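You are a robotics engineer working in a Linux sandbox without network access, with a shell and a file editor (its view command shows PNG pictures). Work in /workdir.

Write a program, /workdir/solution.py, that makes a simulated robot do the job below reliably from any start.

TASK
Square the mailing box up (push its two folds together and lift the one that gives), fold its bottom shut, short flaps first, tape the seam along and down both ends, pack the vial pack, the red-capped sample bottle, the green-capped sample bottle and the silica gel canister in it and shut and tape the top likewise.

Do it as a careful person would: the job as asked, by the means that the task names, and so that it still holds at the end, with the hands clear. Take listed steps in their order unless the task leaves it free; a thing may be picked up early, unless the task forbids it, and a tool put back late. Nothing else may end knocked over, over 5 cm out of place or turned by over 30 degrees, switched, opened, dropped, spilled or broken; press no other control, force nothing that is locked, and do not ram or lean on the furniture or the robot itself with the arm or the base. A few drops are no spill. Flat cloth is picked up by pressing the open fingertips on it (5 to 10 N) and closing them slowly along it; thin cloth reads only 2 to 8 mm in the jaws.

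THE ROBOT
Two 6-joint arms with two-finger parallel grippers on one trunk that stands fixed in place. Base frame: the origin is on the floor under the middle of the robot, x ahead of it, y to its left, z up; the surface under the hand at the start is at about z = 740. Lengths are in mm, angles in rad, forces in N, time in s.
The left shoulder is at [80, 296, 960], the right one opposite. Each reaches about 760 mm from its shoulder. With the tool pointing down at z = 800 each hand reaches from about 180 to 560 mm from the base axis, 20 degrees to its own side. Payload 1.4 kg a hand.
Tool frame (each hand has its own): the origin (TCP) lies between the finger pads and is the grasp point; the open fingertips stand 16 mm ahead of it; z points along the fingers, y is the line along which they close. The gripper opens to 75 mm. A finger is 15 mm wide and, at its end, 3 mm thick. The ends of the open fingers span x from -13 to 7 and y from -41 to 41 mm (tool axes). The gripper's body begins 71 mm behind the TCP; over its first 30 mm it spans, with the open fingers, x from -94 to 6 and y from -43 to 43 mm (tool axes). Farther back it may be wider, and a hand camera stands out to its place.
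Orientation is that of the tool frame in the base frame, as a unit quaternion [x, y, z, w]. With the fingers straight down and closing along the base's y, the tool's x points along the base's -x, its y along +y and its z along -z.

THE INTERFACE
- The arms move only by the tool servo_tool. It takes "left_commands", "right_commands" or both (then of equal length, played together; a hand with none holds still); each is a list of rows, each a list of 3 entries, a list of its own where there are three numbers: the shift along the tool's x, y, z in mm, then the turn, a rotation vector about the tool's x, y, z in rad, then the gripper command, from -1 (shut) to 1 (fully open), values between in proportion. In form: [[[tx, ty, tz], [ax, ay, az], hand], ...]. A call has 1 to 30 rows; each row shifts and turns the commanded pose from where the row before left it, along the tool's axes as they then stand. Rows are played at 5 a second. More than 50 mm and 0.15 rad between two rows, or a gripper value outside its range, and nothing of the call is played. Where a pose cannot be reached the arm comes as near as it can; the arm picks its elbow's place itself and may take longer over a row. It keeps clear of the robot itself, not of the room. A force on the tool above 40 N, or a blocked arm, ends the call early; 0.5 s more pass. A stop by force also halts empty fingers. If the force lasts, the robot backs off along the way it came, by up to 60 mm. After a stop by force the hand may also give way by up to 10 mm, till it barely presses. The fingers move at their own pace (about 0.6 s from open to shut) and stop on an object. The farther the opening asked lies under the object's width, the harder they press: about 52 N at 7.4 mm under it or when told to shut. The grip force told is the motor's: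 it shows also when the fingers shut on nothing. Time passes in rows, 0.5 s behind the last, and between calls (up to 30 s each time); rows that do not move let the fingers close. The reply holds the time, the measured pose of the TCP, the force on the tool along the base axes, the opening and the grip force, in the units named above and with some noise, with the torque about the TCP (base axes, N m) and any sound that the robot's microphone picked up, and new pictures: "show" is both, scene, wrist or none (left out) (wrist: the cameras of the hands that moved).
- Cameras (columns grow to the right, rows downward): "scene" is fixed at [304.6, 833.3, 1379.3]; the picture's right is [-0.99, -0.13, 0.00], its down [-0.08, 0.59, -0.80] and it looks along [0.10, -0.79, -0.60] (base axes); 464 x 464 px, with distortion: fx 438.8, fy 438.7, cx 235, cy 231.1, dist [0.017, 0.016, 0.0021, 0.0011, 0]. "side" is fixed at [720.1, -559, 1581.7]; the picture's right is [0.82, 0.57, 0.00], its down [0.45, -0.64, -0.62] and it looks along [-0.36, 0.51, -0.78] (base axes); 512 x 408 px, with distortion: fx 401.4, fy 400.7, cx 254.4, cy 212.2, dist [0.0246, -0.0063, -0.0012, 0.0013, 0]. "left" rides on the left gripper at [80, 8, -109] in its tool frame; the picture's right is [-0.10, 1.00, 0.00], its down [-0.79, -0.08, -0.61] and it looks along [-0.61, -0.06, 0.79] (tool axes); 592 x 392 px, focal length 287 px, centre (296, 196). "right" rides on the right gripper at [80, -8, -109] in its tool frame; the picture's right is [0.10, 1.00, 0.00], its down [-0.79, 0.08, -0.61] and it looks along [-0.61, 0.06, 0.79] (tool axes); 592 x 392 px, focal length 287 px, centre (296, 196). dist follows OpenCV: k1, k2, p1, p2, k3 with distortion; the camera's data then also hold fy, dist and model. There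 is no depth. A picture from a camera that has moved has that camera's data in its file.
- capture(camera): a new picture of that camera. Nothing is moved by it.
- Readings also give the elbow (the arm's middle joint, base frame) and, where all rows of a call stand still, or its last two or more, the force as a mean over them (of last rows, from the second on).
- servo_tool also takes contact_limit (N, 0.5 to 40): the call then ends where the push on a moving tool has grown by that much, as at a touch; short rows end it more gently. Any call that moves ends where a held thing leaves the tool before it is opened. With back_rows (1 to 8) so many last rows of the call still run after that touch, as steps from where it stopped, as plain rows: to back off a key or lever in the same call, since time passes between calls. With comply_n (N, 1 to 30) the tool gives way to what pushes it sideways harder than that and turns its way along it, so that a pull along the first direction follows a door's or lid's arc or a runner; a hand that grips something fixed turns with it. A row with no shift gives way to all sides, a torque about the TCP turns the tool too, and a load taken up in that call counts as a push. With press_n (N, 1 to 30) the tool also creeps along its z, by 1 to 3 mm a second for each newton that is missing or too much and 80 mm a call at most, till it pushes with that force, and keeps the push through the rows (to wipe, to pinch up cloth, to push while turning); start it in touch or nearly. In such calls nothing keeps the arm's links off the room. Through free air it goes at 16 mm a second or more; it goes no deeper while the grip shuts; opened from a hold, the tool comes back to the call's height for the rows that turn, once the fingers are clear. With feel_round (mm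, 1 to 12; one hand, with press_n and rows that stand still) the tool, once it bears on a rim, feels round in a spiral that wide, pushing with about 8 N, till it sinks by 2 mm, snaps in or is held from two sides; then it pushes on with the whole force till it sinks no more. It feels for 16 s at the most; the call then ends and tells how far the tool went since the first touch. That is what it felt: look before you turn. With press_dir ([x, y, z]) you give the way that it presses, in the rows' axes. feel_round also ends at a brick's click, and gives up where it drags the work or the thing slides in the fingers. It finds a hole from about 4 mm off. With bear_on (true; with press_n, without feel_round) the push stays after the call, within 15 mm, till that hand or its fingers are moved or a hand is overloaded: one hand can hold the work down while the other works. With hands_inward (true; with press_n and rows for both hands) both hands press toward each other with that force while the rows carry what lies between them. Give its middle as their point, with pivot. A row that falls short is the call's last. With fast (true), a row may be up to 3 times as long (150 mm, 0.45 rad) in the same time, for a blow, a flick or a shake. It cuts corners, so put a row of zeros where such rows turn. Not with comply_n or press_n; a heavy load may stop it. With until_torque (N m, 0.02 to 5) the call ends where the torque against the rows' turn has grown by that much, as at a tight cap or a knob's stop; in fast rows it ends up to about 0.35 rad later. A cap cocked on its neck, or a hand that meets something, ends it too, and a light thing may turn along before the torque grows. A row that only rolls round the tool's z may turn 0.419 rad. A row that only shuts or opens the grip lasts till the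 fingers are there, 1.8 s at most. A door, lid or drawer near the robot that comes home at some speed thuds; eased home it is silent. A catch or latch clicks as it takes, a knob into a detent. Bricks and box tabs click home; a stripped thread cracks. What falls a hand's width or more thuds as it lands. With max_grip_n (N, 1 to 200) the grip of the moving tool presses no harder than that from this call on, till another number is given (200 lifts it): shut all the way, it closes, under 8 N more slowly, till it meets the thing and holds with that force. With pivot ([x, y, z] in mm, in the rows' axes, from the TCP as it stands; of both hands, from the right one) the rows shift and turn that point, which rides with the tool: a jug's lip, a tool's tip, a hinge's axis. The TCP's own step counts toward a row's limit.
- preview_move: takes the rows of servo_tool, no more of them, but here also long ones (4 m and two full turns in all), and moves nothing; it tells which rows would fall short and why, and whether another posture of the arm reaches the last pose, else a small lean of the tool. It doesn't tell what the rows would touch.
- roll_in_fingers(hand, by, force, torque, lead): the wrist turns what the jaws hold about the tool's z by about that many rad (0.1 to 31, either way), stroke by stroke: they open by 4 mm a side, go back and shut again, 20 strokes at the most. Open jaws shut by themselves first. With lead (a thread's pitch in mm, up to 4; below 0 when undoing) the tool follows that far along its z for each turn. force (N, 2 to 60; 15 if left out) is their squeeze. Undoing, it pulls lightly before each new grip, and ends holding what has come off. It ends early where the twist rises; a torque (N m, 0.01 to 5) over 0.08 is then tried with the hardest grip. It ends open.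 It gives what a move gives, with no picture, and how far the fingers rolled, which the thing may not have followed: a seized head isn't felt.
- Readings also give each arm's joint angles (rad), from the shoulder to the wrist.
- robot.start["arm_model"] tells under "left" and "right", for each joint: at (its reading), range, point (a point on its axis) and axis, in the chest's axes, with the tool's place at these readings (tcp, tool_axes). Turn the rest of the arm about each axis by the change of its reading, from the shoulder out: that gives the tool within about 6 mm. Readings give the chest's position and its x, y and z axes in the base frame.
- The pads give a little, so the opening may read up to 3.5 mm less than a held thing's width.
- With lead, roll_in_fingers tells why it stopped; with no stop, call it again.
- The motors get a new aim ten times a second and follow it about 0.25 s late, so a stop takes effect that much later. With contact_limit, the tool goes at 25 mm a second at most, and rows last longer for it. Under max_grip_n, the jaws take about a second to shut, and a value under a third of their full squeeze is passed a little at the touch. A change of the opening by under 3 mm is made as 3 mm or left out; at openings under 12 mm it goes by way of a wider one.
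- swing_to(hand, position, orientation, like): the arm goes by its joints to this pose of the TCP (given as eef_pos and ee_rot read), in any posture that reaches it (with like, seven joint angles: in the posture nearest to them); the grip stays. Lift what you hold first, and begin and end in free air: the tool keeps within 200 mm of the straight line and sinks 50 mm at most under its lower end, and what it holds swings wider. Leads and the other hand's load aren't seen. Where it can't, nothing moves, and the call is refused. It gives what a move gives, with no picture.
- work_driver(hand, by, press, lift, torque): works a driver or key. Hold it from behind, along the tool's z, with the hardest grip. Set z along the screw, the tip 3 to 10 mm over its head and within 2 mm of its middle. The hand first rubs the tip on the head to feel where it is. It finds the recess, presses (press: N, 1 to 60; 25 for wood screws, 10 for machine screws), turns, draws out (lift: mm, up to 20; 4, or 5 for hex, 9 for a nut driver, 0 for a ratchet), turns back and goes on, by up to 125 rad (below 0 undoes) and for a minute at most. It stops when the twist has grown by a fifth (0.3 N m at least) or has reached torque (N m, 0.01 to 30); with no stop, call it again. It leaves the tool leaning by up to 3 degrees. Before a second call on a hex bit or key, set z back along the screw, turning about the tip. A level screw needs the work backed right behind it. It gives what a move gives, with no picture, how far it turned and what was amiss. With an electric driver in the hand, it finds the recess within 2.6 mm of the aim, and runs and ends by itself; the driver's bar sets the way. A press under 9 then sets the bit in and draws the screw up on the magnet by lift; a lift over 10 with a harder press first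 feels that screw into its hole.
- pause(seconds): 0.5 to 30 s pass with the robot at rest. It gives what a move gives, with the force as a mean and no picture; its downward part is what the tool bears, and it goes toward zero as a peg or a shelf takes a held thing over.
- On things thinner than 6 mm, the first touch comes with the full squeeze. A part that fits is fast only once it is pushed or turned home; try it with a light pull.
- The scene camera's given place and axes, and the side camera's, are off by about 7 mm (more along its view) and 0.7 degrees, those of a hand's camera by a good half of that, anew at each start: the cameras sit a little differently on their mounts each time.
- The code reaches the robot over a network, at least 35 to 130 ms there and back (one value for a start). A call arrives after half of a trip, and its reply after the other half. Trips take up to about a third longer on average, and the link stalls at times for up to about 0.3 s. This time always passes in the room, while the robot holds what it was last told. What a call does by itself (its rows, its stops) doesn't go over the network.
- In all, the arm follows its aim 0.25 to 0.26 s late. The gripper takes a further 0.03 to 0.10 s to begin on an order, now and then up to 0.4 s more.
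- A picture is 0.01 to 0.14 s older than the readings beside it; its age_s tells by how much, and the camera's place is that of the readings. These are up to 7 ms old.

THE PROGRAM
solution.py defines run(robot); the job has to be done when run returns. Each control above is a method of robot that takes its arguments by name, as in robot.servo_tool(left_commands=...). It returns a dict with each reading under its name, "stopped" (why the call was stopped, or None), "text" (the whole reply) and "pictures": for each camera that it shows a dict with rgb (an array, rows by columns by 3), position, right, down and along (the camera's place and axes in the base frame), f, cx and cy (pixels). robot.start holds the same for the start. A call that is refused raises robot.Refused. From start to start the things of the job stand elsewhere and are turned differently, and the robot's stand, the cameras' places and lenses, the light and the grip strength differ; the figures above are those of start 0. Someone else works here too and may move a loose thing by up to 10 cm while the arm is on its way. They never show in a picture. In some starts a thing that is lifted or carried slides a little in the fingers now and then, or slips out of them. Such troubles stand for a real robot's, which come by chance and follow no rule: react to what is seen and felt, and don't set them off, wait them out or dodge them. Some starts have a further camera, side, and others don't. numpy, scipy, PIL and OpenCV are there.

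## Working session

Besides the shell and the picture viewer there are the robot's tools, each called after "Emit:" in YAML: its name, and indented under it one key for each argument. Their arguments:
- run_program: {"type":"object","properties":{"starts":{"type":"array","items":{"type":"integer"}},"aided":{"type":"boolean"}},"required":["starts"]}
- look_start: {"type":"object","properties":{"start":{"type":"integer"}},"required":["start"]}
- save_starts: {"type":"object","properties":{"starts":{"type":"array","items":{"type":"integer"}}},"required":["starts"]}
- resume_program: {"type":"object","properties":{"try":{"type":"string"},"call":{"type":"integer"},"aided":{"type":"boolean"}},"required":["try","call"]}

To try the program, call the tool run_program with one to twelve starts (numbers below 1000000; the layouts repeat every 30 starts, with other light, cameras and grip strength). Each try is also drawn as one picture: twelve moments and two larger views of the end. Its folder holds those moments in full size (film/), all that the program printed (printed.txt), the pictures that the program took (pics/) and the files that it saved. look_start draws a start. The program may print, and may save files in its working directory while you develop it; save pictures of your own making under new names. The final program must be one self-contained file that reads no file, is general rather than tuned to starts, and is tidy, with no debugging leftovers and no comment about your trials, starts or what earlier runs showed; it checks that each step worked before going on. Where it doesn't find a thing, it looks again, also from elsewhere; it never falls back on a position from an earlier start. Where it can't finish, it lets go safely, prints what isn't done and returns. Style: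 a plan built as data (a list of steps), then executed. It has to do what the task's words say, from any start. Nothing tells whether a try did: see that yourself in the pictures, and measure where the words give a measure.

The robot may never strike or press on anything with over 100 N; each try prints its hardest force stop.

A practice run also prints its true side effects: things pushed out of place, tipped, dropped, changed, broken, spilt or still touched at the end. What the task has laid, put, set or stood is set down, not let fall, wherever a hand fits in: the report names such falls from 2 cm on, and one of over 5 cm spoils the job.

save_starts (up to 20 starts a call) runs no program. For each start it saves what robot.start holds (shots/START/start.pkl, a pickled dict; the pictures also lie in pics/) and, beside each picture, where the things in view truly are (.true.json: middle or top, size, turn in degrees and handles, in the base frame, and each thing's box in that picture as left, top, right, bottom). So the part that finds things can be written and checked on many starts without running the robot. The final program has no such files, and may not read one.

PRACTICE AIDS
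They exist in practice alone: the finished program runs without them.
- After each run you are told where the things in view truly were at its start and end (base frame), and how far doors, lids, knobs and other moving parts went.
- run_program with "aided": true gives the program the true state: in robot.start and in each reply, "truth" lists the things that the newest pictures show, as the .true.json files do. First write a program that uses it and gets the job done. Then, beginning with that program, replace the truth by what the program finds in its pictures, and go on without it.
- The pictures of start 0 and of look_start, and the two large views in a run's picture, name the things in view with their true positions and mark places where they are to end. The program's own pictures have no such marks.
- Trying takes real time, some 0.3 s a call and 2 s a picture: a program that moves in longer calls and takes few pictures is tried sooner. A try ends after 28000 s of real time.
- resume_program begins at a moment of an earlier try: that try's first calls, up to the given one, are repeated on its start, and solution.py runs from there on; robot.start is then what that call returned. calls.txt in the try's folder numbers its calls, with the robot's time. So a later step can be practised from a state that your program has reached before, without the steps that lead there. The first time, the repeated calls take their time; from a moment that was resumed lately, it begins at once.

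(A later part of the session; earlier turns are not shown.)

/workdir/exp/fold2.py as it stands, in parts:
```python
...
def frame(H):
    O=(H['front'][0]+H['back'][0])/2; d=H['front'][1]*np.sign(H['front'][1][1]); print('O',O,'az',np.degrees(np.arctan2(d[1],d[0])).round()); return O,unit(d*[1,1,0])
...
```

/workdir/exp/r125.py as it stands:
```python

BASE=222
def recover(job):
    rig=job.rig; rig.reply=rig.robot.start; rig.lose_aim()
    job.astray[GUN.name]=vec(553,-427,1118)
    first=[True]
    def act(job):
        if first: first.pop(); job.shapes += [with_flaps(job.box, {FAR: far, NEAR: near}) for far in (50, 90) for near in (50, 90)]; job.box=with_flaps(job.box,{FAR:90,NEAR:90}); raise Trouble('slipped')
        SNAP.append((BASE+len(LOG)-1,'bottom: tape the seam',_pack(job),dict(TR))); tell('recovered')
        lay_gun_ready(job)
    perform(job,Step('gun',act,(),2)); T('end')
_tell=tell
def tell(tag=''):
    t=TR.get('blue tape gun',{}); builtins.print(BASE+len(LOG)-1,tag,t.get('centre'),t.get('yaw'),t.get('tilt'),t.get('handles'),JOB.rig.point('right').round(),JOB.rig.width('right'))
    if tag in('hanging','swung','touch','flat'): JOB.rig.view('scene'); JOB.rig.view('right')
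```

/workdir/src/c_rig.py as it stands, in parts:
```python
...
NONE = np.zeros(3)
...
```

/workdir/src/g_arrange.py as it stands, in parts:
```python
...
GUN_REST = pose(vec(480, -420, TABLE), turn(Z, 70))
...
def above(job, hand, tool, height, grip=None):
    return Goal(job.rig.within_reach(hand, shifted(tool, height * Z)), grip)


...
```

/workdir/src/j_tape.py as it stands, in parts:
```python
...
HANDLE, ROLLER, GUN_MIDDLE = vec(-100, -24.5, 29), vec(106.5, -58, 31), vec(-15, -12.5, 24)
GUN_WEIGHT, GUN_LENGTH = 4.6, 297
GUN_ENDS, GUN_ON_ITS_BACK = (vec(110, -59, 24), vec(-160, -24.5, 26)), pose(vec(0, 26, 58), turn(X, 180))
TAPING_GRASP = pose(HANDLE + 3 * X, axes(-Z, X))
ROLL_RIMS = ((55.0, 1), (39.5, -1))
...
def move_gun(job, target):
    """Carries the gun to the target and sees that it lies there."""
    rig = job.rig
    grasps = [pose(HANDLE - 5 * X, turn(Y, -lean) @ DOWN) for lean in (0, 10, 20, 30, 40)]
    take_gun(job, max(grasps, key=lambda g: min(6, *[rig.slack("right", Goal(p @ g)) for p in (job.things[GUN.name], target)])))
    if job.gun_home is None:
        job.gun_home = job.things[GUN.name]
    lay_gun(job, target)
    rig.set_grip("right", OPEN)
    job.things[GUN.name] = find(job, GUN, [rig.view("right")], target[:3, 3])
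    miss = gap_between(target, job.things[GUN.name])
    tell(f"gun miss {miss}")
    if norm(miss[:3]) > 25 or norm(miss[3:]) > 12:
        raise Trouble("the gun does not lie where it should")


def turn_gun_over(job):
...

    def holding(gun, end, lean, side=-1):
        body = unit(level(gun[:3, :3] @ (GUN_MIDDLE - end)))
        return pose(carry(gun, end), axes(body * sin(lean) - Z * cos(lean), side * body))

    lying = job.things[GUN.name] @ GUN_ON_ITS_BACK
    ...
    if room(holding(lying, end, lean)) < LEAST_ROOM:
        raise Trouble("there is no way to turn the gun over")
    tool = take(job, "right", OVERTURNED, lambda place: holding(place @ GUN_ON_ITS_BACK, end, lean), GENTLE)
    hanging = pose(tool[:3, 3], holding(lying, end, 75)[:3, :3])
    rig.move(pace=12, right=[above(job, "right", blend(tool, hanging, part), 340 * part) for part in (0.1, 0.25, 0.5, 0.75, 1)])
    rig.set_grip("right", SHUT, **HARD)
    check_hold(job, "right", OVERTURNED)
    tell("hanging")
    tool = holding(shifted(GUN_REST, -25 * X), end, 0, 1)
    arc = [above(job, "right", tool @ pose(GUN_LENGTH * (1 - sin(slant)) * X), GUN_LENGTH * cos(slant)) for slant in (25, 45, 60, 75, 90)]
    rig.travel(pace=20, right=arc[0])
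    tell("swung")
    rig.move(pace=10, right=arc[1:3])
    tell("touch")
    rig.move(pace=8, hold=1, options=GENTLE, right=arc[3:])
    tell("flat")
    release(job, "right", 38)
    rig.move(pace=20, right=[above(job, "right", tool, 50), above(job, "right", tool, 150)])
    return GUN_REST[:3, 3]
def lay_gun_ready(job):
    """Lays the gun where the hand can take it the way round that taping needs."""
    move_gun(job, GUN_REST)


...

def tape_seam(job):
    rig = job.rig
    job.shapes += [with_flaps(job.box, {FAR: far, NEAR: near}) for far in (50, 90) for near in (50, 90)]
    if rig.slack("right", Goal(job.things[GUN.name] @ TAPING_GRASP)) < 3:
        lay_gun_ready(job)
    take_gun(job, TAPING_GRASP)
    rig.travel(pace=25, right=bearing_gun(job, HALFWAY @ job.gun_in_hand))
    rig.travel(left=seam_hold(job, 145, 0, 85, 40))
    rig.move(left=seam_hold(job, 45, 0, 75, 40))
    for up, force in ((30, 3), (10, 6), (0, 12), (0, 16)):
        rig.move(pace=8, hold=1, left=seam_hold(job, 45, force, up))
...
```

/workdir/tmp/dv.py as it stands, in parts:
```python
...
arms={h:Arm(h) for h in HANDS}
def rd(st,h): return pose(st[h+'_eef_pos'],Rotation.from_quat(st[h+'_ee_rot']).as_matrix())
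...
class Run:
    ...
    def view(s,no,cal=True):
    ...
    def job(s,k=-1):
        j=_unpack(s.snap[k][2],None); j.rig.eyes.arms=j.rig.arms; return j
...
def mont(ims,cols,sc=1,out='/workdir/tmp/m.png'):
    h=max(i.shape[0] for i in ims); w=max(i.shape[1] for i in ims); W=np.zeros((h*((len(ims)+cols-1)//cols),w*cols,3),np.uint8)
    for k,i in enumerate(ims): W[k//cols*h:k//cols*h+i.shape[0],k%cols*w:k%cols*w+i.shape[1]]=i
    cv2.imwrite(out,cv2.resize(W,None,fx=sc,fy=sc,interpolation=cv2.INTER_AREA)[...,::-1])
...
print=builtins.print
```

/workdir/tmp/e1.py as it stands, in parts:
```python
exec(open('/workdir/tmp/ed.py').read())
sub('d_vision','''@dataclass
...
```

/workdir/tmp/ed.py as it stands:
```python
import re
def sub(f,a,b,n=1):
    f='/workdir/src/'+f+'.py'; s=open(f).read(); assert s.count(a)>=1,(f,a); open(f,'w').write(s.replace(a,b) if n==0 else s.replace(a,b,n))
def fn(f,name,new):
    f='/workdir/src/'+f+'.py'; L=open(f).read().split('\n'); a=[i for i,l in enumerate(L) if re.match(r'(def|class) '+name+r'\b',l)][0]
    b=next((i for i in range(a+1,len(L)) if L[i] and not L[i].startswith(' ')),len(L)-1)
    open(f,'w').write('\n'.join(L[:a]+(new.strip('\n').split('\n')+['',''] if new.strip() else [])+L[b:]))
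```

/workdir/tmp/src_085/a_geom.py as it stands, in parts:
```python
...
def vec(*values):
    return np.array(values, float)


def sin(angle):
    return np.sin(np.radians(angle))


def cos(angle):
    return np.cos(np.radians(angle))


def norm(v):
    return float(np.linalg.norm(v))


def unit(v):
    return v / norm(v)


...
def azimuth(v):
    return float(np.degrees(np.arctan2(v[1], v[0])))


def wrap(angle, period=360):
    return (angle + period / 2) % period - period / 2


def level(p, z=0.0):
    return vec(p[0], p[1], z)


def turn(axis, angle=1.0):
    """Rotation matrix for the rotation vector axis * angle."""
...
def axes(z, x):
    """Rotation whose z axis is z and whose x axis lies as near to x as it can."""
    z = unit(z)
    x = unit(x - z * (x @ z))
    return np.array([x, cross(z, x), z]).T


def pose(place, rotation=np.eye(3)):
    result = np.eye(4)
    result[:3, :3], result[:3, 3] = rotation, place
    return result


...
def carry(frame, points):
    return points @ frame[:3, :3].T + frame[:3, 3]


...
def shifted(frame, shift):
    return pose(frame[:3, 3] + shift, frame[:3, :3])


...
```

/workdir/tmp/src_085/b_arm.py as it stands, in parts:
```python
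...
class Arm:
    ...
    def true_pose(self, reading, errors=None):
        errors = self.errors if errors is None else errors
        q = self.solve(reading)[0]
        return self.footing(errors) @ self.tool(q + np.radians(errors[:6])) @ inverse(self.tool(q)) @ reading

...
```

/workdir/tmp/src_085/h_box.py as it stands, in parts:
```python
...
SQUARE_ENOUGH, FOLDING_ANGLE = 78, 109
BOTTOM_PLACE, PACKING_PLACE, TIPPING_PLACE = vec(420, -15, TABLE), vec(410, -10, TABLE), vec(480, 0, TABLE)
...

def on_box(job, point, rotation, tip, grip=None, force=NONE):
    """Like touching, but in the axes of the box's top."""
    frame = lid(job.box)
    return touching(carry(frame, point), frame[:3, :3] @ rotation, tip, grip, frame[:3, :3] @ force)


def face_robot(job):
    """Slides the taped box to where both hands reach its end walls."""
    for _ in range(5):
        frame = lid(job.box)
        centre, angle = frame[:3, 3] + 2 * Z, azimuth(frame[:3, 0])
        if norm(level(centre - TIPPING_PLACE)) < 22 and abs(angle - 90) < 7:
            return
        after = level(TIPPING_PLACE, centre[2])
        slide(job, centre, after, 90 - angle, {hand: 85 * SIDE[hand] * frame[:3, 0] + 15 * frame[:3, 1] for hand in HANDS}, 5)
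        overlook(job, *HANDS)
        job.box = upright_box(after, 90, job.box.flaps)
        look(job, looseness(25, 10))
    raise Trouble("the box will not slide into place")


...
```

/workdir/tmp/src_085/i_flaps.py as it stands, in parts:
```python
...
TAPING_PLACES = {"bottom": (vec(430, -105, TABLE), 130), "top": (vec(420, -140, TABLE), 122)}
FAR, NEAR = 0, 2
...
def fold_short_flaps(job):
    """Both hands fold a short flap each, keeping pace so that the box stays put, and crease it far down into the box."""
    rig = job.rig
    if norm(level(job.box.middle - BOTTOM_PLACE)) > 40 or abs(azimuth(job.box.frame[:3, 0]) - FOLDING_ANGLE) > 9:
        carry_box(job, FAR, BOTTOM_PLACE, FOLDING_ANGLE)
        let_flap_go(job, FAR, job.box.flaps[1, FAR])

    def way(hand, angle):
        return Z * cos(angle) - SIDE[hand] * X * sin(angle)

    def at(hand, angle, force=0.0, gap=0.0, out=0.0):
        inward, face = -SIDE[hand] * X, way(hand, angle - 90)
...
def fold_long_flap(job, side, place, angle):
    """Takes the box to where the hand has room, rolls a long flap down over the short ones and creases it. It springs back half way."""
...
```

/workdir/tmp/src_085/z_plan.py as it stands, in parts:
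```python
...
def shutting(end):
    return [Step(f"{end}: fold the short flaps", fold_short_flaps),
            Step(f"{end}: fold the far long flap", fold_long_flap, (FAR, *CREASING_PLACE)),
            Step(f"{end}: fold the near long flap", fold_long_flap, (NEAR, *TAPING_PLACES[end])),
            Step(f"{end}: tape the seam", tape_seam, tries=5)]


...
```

Emit:
resume_program:
  try: "085_start125"
  call: 222
  aided: true

```text
start 125: the program ran to its end; ended at 636 s after 92 calls; force stops 0; side effects: none; picture: runs/088_start125/film.png
truly, at the start (base frame, mm): mailing box middle [410.0, 5.0, 742.0], turned -90.0 degrees; vial pack middle [299.0, 258.0, 759.0], turned 142.0 degrees; mailing box inside top [365.0, 5.0, 828.0], turned -90.0 degrees; red-capped sample bottle middle [260.0, -325.0, 775.0], turned 106.0 degrees; green-capped sample bottle middle [569.0, 166.0, 775.0], turned 134.0 degrees; silica gel canister middle [525.0, 257.0, 761.0], turned -102.0 degrees; mailing box back bottom flap middle [316.0, -165.0, 752.0], turned to 0.0 degrees (shut 90.0, open 0.0); mailing box front bottom flap middle [316.0, 5.0, 742.0], turned to 0.0 degrees (shut 90.0, open 0.0); mailing box left bottom flap middle [320.0, 40.0, 749.0], turned to 0.0 degrees (shut 90.0, open 0.0); mailing box right bottom flap middle [320.0, -200.0, 745.0], turned to -0.0 degrees (shut 90.0, open 0.0); mailing box back wall middle [410.0, -165.0, 752.0], turned to 178.0 degrees (shut 90.0, open 0.0); mailing box left wall middle [410.0, 40.0, 749.0], turned to 2.0 degrees (shut 90.0, open 0.0); mailing box right wall middle [410.0, -200.0, 745.0], turned to 2.0 degrees (shut 90.0, open 0.0); mailing box left top flap middle [500.0, 40.0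, 749.0], turned to 0.0 degrees (shut 90.0, open 0.0); mailing box back top flap middle [504.0, -165.0, 752.0], turned to 0.0 degrees (shut 90.0, open 0.0); mailing box front top flap middle [504.0, 5.0, 742.0], turned to 0.0 degrees (shut 90.0, open 0.0)
truly, at the end (base frame, mm): mailing box middle [331.0, -76.0, 876.0], turned -53.0 degrees; vial pack middle [406.0, 324.0, 759.0], turned -176.0 degrees; mailing box inside top [400.0, -24.0, 921.0], turned -53.0 degrees; red-capped sample bottle middle [342.0, -347.0, 775.0], turned 133.0 degrees; green-capped sample bottle middle [414.0, 451.0, 775.0], turned 171.0 degrees; silica gel canister middle [507.0, 399.0, 761.0], turned 5.0 degrees; blue tape gun middle [471.0, -460.0, 769.0], turned 71.0 degrees; mailing box left bottom flap middle [353.0, 35.0, 920.0], turned to 94.5 degrees (shut 90.0, open 0.0); mailing box left wall middle [329.0, 71.0, 876.0], turned to 87.7 degrees (shut 90.0, open 0.0); mailing box back bottom flap middle [446.0, 2.0, 953.0], turned to 53.2 degrees (shut 90.0, open 0.0); mailing box front bottom flap middle [359.0, -55.0, 953.0], turned to 53.4 degrees (shut 90.0, open 0.0); mailing box back wall middle [473.0, 23.0, 876.0], turned to 92.3 degrees (shut 90.0, open 0.0); mailing box left top flap middle [329.0, 70.0, 787.0], turned to 1.1 degrees (shut 90.0, open 0.0); mailing box right bottom flap middle [451.0, -88.0, 922.0], turned to 91.9 degrees (shut 90.0, open 0.0); mailing box right wall middle [476.0, -124.0, 876.0], turned to 87.7 degrees (shut 90.0, open 0.0); mailing box back top flap middle [473.0, 23.0, 783.0], turned to 0.8 degrees (shut 90.0, open 0.0)
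truly, parts that move: mailing box back bottom flap turns from 90 (shut) to 0 (open) degrees: 0 at the start, 0 to 90.2 on the way, 53.2 at the end; mailing box front bottom flap turns from 90 (shut) to 0 (open) degrees: 0 at the start, 0 to 90.4 on the way, 53.4 at the end; mailing box left bottom flap turns from 90 (shut) to 0 (open) degrees: 0 at the start, 0 to 94.6 on the way, 94.5 at the end; mailing box right bottom flap turns from 90 (shut) to 0 (open) degrees: -0 at the start, -0 to 92 on the way, 91.9 at the end; mailing box back wall turns from 90 (shut) to 0 (open) degrees: 178 at the start, 92.3 to 178 on the way, 92.3 at the end; mailing box left wall turns from 90 (shut) to 0 (open) degrees: 2 at the start, 2 to 87.7 on the way, 87.7 at the end; mailing box right wall turns from 90 (shut) to 0 (open) degrees: 2 at the start, 2 to 87.7 on the way, 87.7 at the end; mailing box left top flap turns from 90 (shut) to 0 (open) degrees: 0 at the start, 0 to 1.1 on the way, 1.1 at the end
gun: slipped
238 examined 57 [ 597.3 -437.5  740. ] [623.0, -464.0, 767.0] 176.0 176 [[715.0, -488.0, 761.0]] [ 531. -269. 1004.] 75.0
241 look 130 0.82 [ 1.8 -3.9 -0.7] [623.0, -464.0, 767.0] 176.0 176 [[715.0, -488.0, 761.0]] [ 480. -514.  907.] 75.0
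248 hanging [511.0, -538.0, 953.0] 120.0 103 [[539.0, -602.0, 888.0]] [ 473. -506. 1080.] 24.3
251 swung [431.0, -563.0, 935.0] 104.0 46 [[465.0, -646.0, 901.0]] [ 435. -461. 1020.] 24.5
254 touch [526.0, -469.0, 823.0] 108.0 51 [[565.0, -548.0, 787.0]] [ 522. -372.  918.] 24.1
257 flat [561.0, -469.0, 769.0] 112.0 1 [[612.0, -549.0, 769.0]] [ 548. -338.  767.] 24.7
267 examined 54 [ 542.2 -446.   740. ] [561.0, -469.0, 769.0] 112.0 0 [[612.0, -549.0, 769.0]] [ 475. -284.  998.] 74.6
267 recovered [561.0, -469.0, 769.0] 112.0 0 [[612.0, -549.0, 769.0]] [ 475. -284.  998.] 74.6
270 look 130 0.00 [ -6.5  15.7 -15. ] [561.0, -469.0, 769.0] 112.0 0 [[612.0, -549.0, 769.0]] [ 608. -535.  904.] 74.6
283 look 130 0.00 [ -6.6  15.7 -15. ] [561.0, -469.0, 769.0] 112.0 0 [[612.0, -549.0, 769.0]] [ 607. -536.  903.] 74.6
298 look 130 0.67 [ 3.3 -0.1  0.6] [561.0, -469.0, 769.0] 112.0 0 [[612.0, -549.0, 769.0]] [ 604. -534.  898.] 74.6
312 gun miss [-0.4 -4.7  0.   0.   0.  -1.2] [471.0, -460.0, 769.0] 71.0 0 [[456.0, -554.0, 769.0]] [ 469. -531.  937.] 74.8
314 end [471.0, -460.0, 769.0] 71.0 0 [[456.0, -554.0, 769.0]] [ 469. -531.  937.] 74.8
real 264 s 33 pics
```

```bash
cd /workdir; cat > tmp/b.py <<'E'
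exec(open('/workdir/tmp/dv.py').read())
R=Run('88'); ns=[n for n in sorted(R.V) if 248<n<262]; print([(n,R.V[n][1]) for n in ns]); j=R.job(-1)
for n in range(244,260):
    r=R.log[n-R.base][1]
    if 'right_eef_pos' in r: t=j.rig.arms['right'].true_pose(rd(r,'right')); print(n,t[:3,3].round(),'x',round(azimuth(t[:3,0])),round(t[2,0],2),'z',t[:3,2].round(2).tolist(),np.degrees(r['right_joint angles']).round(),r['right_width'],r['right_grip_force'])
mont([R.view(n).rgb for n in ns[0::2]]+[R.view(n).rgb for n in ns[1::2]],4,.75)
E
python3 tmp/b.py
```

```text
[(249, 'scene'), (250, 'right'), (252, 'scene'), (253, 'right'), (255, 'scene'), (256, 'right'), (258, 'scene'), (259, 'right')]
244 [ 479. -507.  775.] x -165 -0.58 z [0.56, 0.14, -0.82] [-32.  40.   0. 103.  10.  64. -42.] 57.0 0.0
245 [ 477. -501.  771.] x -166 -0.57 z [0.55, 0.16, -0.82] [-32.  40.   0. 103.  10.  63. -41.] 28.9 14.6
246 [ 470. -504. 1047.] x -179 -0.91 z [0.88, 0.25, -0.41] [-42.   9.   0.  99.  21.  38. -27.] 24.7 15.2
247 [ 472. -506. 1079.] x 178 -0.93 z [0.9, 0.26, -0.34] [-43.   8.   0.  96.  20.  35. -24.] 24.5 14.6
248 [ 473. -506. 1080.] x 178 -0.94 z [0.91, 0.25, -0.33] [-43.   8.   0.  96.  19.  35. -23.] 24.3 55.4
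251 [ 435. -461. 1020.] x -130 -0.08 z [0.14, -0.01, -0.99] [-19.  28.   0.  60.  83.  86. -68.] 24.5 55.9
254 [ 522. -372.  918.] x -131 -0.01 z [0.05, -0.03, -1.0] [ -4.  50.   0.  47.  79.  89. -54.] 24.1 54.2
257 [ 548. -338.  767.] x -130 0.01 z [-0.0, -0.01, -1.0] [ -0.  67.   0.  51.  62.  88. -50.] 24.7 19.0
```

View /workdir/tmp/m.png

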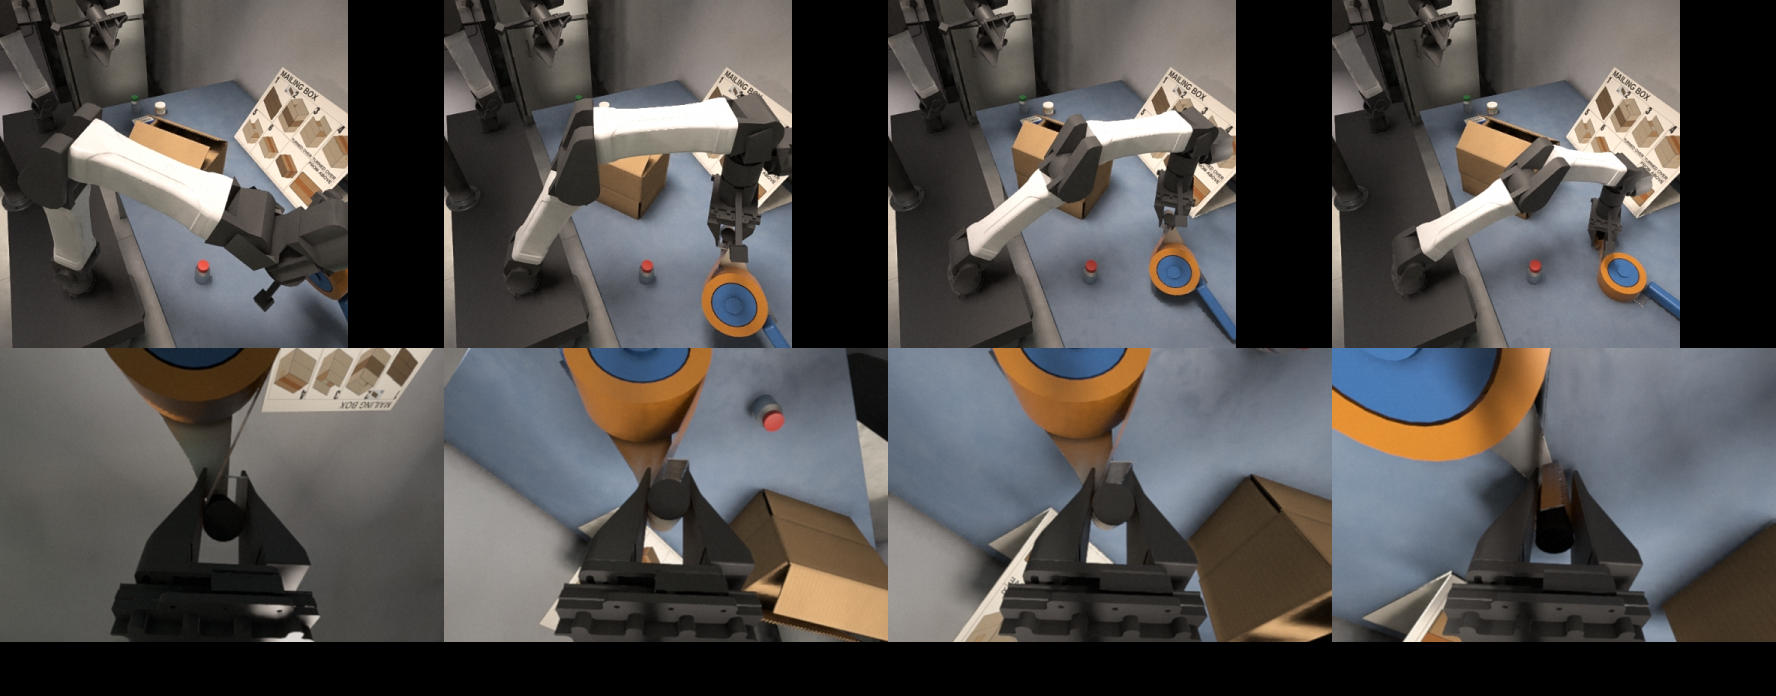

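```bash
cd /workdir; python3 - <<'E'
exec(open('/workdir/tmp/ed.py').read())
sub('j_tape','''GUN_ENDS, GUN_ON_ITS_BACK = (vec(110, -59, 24), vec(-160, -24.5, 26)), pose(vec(0, 26, 58), turn(X, 180))
''','''GUN_ENDS = (pose(vec(110, -59, 24), turn(Z, 130)), pose(vec(-160, -24.5, 26)))
GUN_ON_ITS_BACK = pose(vec(0, 26, 58), turn(X, 180))
''')
sub('j_tape','''    def holding(gun, end, lean, side=-1):
        body = unit(level(gun[:3, :3] @ (GUN_MIDDLE - end)))
        return pose(carry(gun, end), axes(body * sin(lean) - Z * cos(lean), side * body))
''','''    def holding(gun, end, lean, side=-1):
        inward = (gun @ end)[:3, 0]
        return pose((gun @ end)[:3, 3], axes(inward * sin(lean) - Z * cos(lean), side * inward))
''')
sub('j_tape','''    tool = holding(shifted(GUN_REST, -25 * X), end, 0, 1)
    arc = [above(job, "right", tool @ pose(GUN_LENGTH * (1 - sin(slant)) * X), GUN_LENGTH * cos(slant)) for slant in (25, 45, 60, 75, 90)]
''','''    tool = holding(shifted(GUN_REST, -20 * X), end, 0, 1)
    body = GUN_LENGTH * GUN_REST[:3, :3] @ unit(level(GUN_MIDDLE - end[:3, 3]))
    arc = [above(job, "right", shifted(tool, body * (1 - sin(slant))), GUN_LENGTH * cos(slant)) for slant in (25, 45, 60, 75, 90)]
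''')
sub('j_tape','''for lean in (0, 10, 20, 30, 40)]
''','''for lean in (0, 10, 20, 30, 40)]
    grasps += [TAPING_GRASP @ pose(NONE, turn(Y, -lean)) for lean in (0, 12, 24)]
''')
sub('j_tape','''def tape_seam(job):
    rig = job.rig
''','''def tape_seam(job, place, angle):
    rig = job.rig
    if job.box.flaps[1, [FAR, NEAR]].max() < 58 and not stands_at(job.box, place, angle, 24, 6):
        fold_long_flap(job, NEAR, place, angle)
''')
sub('z_plan','tape_seam, tries=5)','tape_seam, TAPING_PLACES[end], 5)')
sub('i_flaps','''    if norm(level(job.box.middle - BOTTOM_PLACE)) > 40 or abs(azimuth(job.box.frame[:3, 0]) - FOLDING_ANGLE) > 9:''','''    if not stands_at(job.box, BOTTOM_PLACE, FOLDING_ANGLE, 40, 9):''')
sub('h_box','''        if norm(level(centre - TIPPING_PLACE)) < 22 and abs(angle - 90) < 7:''','''        if stands_at(job.box, TIPPING_PLACE, 90, 22, 7):''')
sub('h_box','''def on_box(job''','''def stands_at(box, place, angle, shift, swing):
    """Whether the upright box stands within that shift and swing of a place and an angle."""
    return norm(level(box.middle - place)) < shift and abs(wrap(azimuth(box.frame[:3, 0]) - angle)) < swing


def on_box(job''')
s=open('exp/r125.py').read().replace("        lay_gun_ready(job)\n","        tape_seam(job,*TAPING_PLACES['bottom'])\n").replace("act,(),2)","act,(),3)").replace("    if tag in('hanging'","    if 0 and tag in('hanging'")
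open('exp/r125.py','w').write(s)
E
python3 - <<'E'
exec(open('/workdir/tmp/dv.py').read())
g=TAPING_GRASP @ pose(NONE, turn(Y, -24)); print(g[:3,2].round(2).tolist(), carry(g,vec(80,0,-109)))
E
sh tmp/mk125
```

```text
[-0.41, 0.0, -0.91] [ 20.4 -24.5  96. ]
resume 085_start125 198 bottom: tape the seam | 198 421.4 s capture
```

Emit:
resume_program:
  try: "085_start125"
  call: 222
  aided: true

```text
start 125: the program ran to its end; ended at 745 s after 127 calls; force stops 0; side effects: none; picture: runs/089_start125/film.png
truly, at the start (base frame, mm): mailing box middle [410.0, 5.0, 742.0], turned -90.0 degrees; vial pack middle [299.0, 258.0, 759.0], turned 142.0 degrees; mailing box inside top [365.0, 5.0, 828.0], turned -90.0 degrees; red-capped sample bottle middle [260.0, -325.0, 775.0], turned 106.0 degrees; green-capped sample bottle middle [569.0, 166.0, 775.0], turned 134.0 degrees; silica gel canister middle [525.0, 257.0, 761.0], turned -102.0 degrees; mailing box back bottom flap middle [316.0, -165.0, 752.0], turned to 0.0 degrees (shut 90.0, open 0.0); mailing box front bottom flap middle [316.0, 5.0, 742.0], turned to 0.0 degrees (shut 90.0, open 0.0); mailing box left bottom flap middle [320.0, 40.0, 749.0], turned to 0.0 degrees (shut 90.0, open 0.0); mailing box right bottom flap middle [320.0, -200.0, 745.0], turned to -0.0 degrees (shut 90.0, open 0.0); mailing box back wall middle [410.0, -165.0, 752.0], turned to 178.0 degrees (shut 90.0, open 0.0); mailing box left wall middle [410.0, 40.0, 749.0], turned to 2.0 degrees (shut 90.0, open 0.0); mailing box right wall middle [410.0, -200.0, 745.0], turned to 2.0 degrees (shut 90.0, open 0.0); mailing box left top flap middle [500.0, 40.0, 749.0], turned to 0.0 degrees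 (shut 90.0, open 0.0); mailing box back top flap middle [504.0, -165.0, 752.0], turned to 0.0 degrees (shut 90.0, open 0.0); mailing box front top flap middle [504.0, 5.0, 742.0], turned to 0.0 degrees (shut 90.0, open 0.0)
truly, at the end (base frame, mm): mailing box middle [363.0, -153.0, 876.0], turned -49.0 degrees; vial pack middle [406.0, 324.0, 759.0], turned -176.0 degrees; mailing box inside top [428.0, -96.0, 921.0], turned -49.0 degrees; red-capped sample bottle middle [342.0, -347.0, 775.0], turned 133.0 degrees; green-capped sample bottle middle [414.0, 451.0, 775.0], turned 171.0 degrees; silica gel canister middle [507.0, 399.0, 761.0], turned 5.0 degrees; mailing box front bottom flap middle [395.0, -125.0, 927.0], turned to 90.2 degrees (shut 90.0, open 0.0); mailing box left bottom flap middle [377.0, -40.0, 920.0], turned to 94.3 degrees (shut 90.0, open 0.0); mailing box left wall middle [350.0, -6.0, 876.0], turned to 88.1 degrees (shut 90.0, open 0.0); mailing box right bottom flap middle [482.0, -157.0, 922.0], turned to 91.8 degrees (shut 90.0, open 0.0); mailing box back bottom flap middle [464.0, -72.0, 927.0], turned to 90.3 degrees (shut 90.0, open 0.0); mailing box right wall middle [510.0, -190.0, 876.0], turned to 88.1 degrees (shut 90.0, open 0.0); mailing box left top flap middle [350.0, -7.0, 787.0], turned to 0.9 degrees (shut 90.0, open 0.0); mailing box front top flap middle [363.0, -153.0, 783.0], turned to 0.9 degrees (shut 90.0, open 0.0); mailing box back wall middle [497.0, -43.0, 876.0], turned to 91.9 degrees (shut 90.0, open 0.0); mailing box right top flap middle [510.0, -190.0, 787.0], turned to -0.0 degrees (shut 90.0, open 0.0)
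truly, parts that move: mailing box back bottom flap turns from 90 (shut) to 0 (open) degrees: 0 at the start, 0 to 90.4 on the way, 90.3 at the end; mailing box front bottom flap turns from 90 (shut) to 0 (open) degrees: 0 at the start, 0 to 90.4 on the way, 90.2 at the end; mailing box left bottom flap turns from 90 (shut) to 0 (open) degrees: 0 at the start, 0 to 94.5 on the way, 94.3 at the end; mailing box right bottom flap turns from 90 (shut) to 0 (open) degrees: -0 at the start, -0 to 91.9 on the way, 91.8 at the end; mailing box back wall turns from 90 (shut) to 0 (open) degrees: 178 at the start, 91.5 to 178 on the way, 91.9 at the end; mailing box left wall turns from 90 (shut) to 0 (open) degrees: 2 at the start, 2 to 88.5 on the way, 88.1 at the end; mailing box right wall turns from 90 (shut) to 0 (open) degrees: 2 at the start, 2 to 88.5 on the way, 88.1 at the end; mailing box left top flap turns from 90 (shut) to 0 (open) degrees: 0 at the start, 0 to 1.1 on the way, 0.9 at the end
gun: slipped
238 examined 57 [ 596.5 -437.   740. ] [623.0, -464.0, 767.0] 176.0 176 [[715.0, -488.0, 761.0]] [ 530. -269. 1005.] 75.0
241 look 130 0.84 [ 0.1 -5.3 -3. ] [623.0, -464.0, 767.0] 176.0 176 [[715.0, -488.0, 761.0]] [ 480. -513.  909.] 75.0
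248 hanging [563.0, -517.0, 969.0] 159.0 117 [[640.0, -556.0, 931.0]] [ 470. -503. 1083.] 25.0
249 swung [382.0, -550.0, 924.0] 77.0 52 [[376.0, -636.0, 885.0]] [ 444. -461. 1019.] 24.8
250 touch [460.0, -461.0, 823.0] 78.0 50 [[454.0, -549.0, 787.0]] [ 523. -370.  913.] 24.8
251 flat [509.0, -464.0, 771.0] 85.0 5 [[517.0, -559.0, 772.0]] [ 559. -341.  767.] 24.7
259 examined 54 [ 508.8 -434.2  740. ] [511.0, -465.0, 769.0] 84.0 0 [[519.0, -560.0, 769.0]] [ 475. -283. 1000.] 74.5
259 recovered [511.0, -465.0, 769.0] 84.0 0 [[519.0, -560.0, 769.0]] [ 475. -283. 1000.] 74.5
269 rolled [511.0, -465.0, 769.0] 84.0 0 [[519.0, -560.0, 769.0]] [ 475. -282. 1000.] 74.5
277 look 130 0.58 [ 1.3 -4.8 -1.4] [511.0, -465.0, 769.0] 84.0 0 [[519.0, -560.0, 769.0]] [ 523. -532.  901.] 74.5
290 held [430.0, -473.0, 1024.0] -160.0 65 [[460.0, -443.0, 1109.0]] [ 452. -451. 1081.] 21.8
294 lane -6.8 seam 0.0 -0.000 roller 6.8 51 [614.0, -327.0, 1012.0] 132.0 89 [[646.0, -362.0, 1094.0]] [ 635. -347. 1073.] 21.8
347 seam [0.92, 0.87, 0.87, 0.89, 0.89, 0.9, 0.9, 0.9, 0.89, 0.9, 0.89, 0.9, 0.9, 0.9, 0.9] [477.0, -456.0, 769.0] 71.0 0 [[463.0, -550.0, 769.0]] [ 307. -247. 1098.] 74.8
347 near end [0.75, 0.71, 0.67] [477.0, -456.0, 769.0] 71.0 0 [[463.0, -550.0, 769.0]] [ 307. -247. 1098.] 74.8
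349 end [477.0, -456.0, 769.0] 71.0 0 [[463.0, -550.0, 769.0]] [ 307. -247. 1098.] 74.8
real 503 s 21 pics
```

```bash
cd /workdir && ls && cp -r src tmp/src_089 && cat bd && ./bd final && wc -l solution.py
```

```text
__pycache__
bd
col.py
exp
kin.py
lg
lib.py
lib_old.py
mk
mont.py
pic
pics
runs
shots
solution.py
src
start0
tmp
vis.py
#!/usr/bin/env python3
"""bd [final] [run=N[:start] from=namepart|end[#k]] [as=step] [upto=namepart] [x=file only=fn]"""
import sys,glob,pickle,base64,py_compile
A=dict(a.split('=',1) if '=' in a else (a,1) for a in sys.argv[1:])
s=''.join(open(f).read() for f in sorted(glob.glob('/workdir/src/?_*.py')))
if 'final' in A:
    import re
    s=re.sub(r'(?m)^ +[gi]?tell\(.*\n','',s).rstrip()+'\n'
else:
    s+=open('/workdir/src/dev.py').read()
    if 'x' in A: s+=open(A['x']).read()
    if 'only' in A: s+=f"\nONLY={A['only']!r}\n"
    if 'upto' in A: s+=f"\nUPTO={A['upto']!r}\n"
    if 'run' in A:
        r,*st=A['run'].split(':'); d=glob.glob(f"/workdir/runs/{int(r):03d}_"+(f"start{st[0]}" if st else "*"))[0]; L=pickle.load(open(d+'/log.pkl','rb')); f,*k=A['from'].split('#')
        n,name,st,tr=L['snap'][-1] if f=='end' else [x for x in L['snap'] if x[1] and f in x[1]][int(k[0]) if k else 0]
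        name=A.get('as',name)
        print('resume',d.split('/')[-1],n,name,'|',open(d+'/calls.txt').read().split('\n')[n-1][:80])
        s+=f"\nRESUME={base64.b64encode(pickle.dumps((name,st,tr)))!r}\nBASE={n}\n"
open('/workdir/solution.py','w').write(s); py_compile.compile('/workdir/solution.py',doraise=True)
2152 solution.py
```

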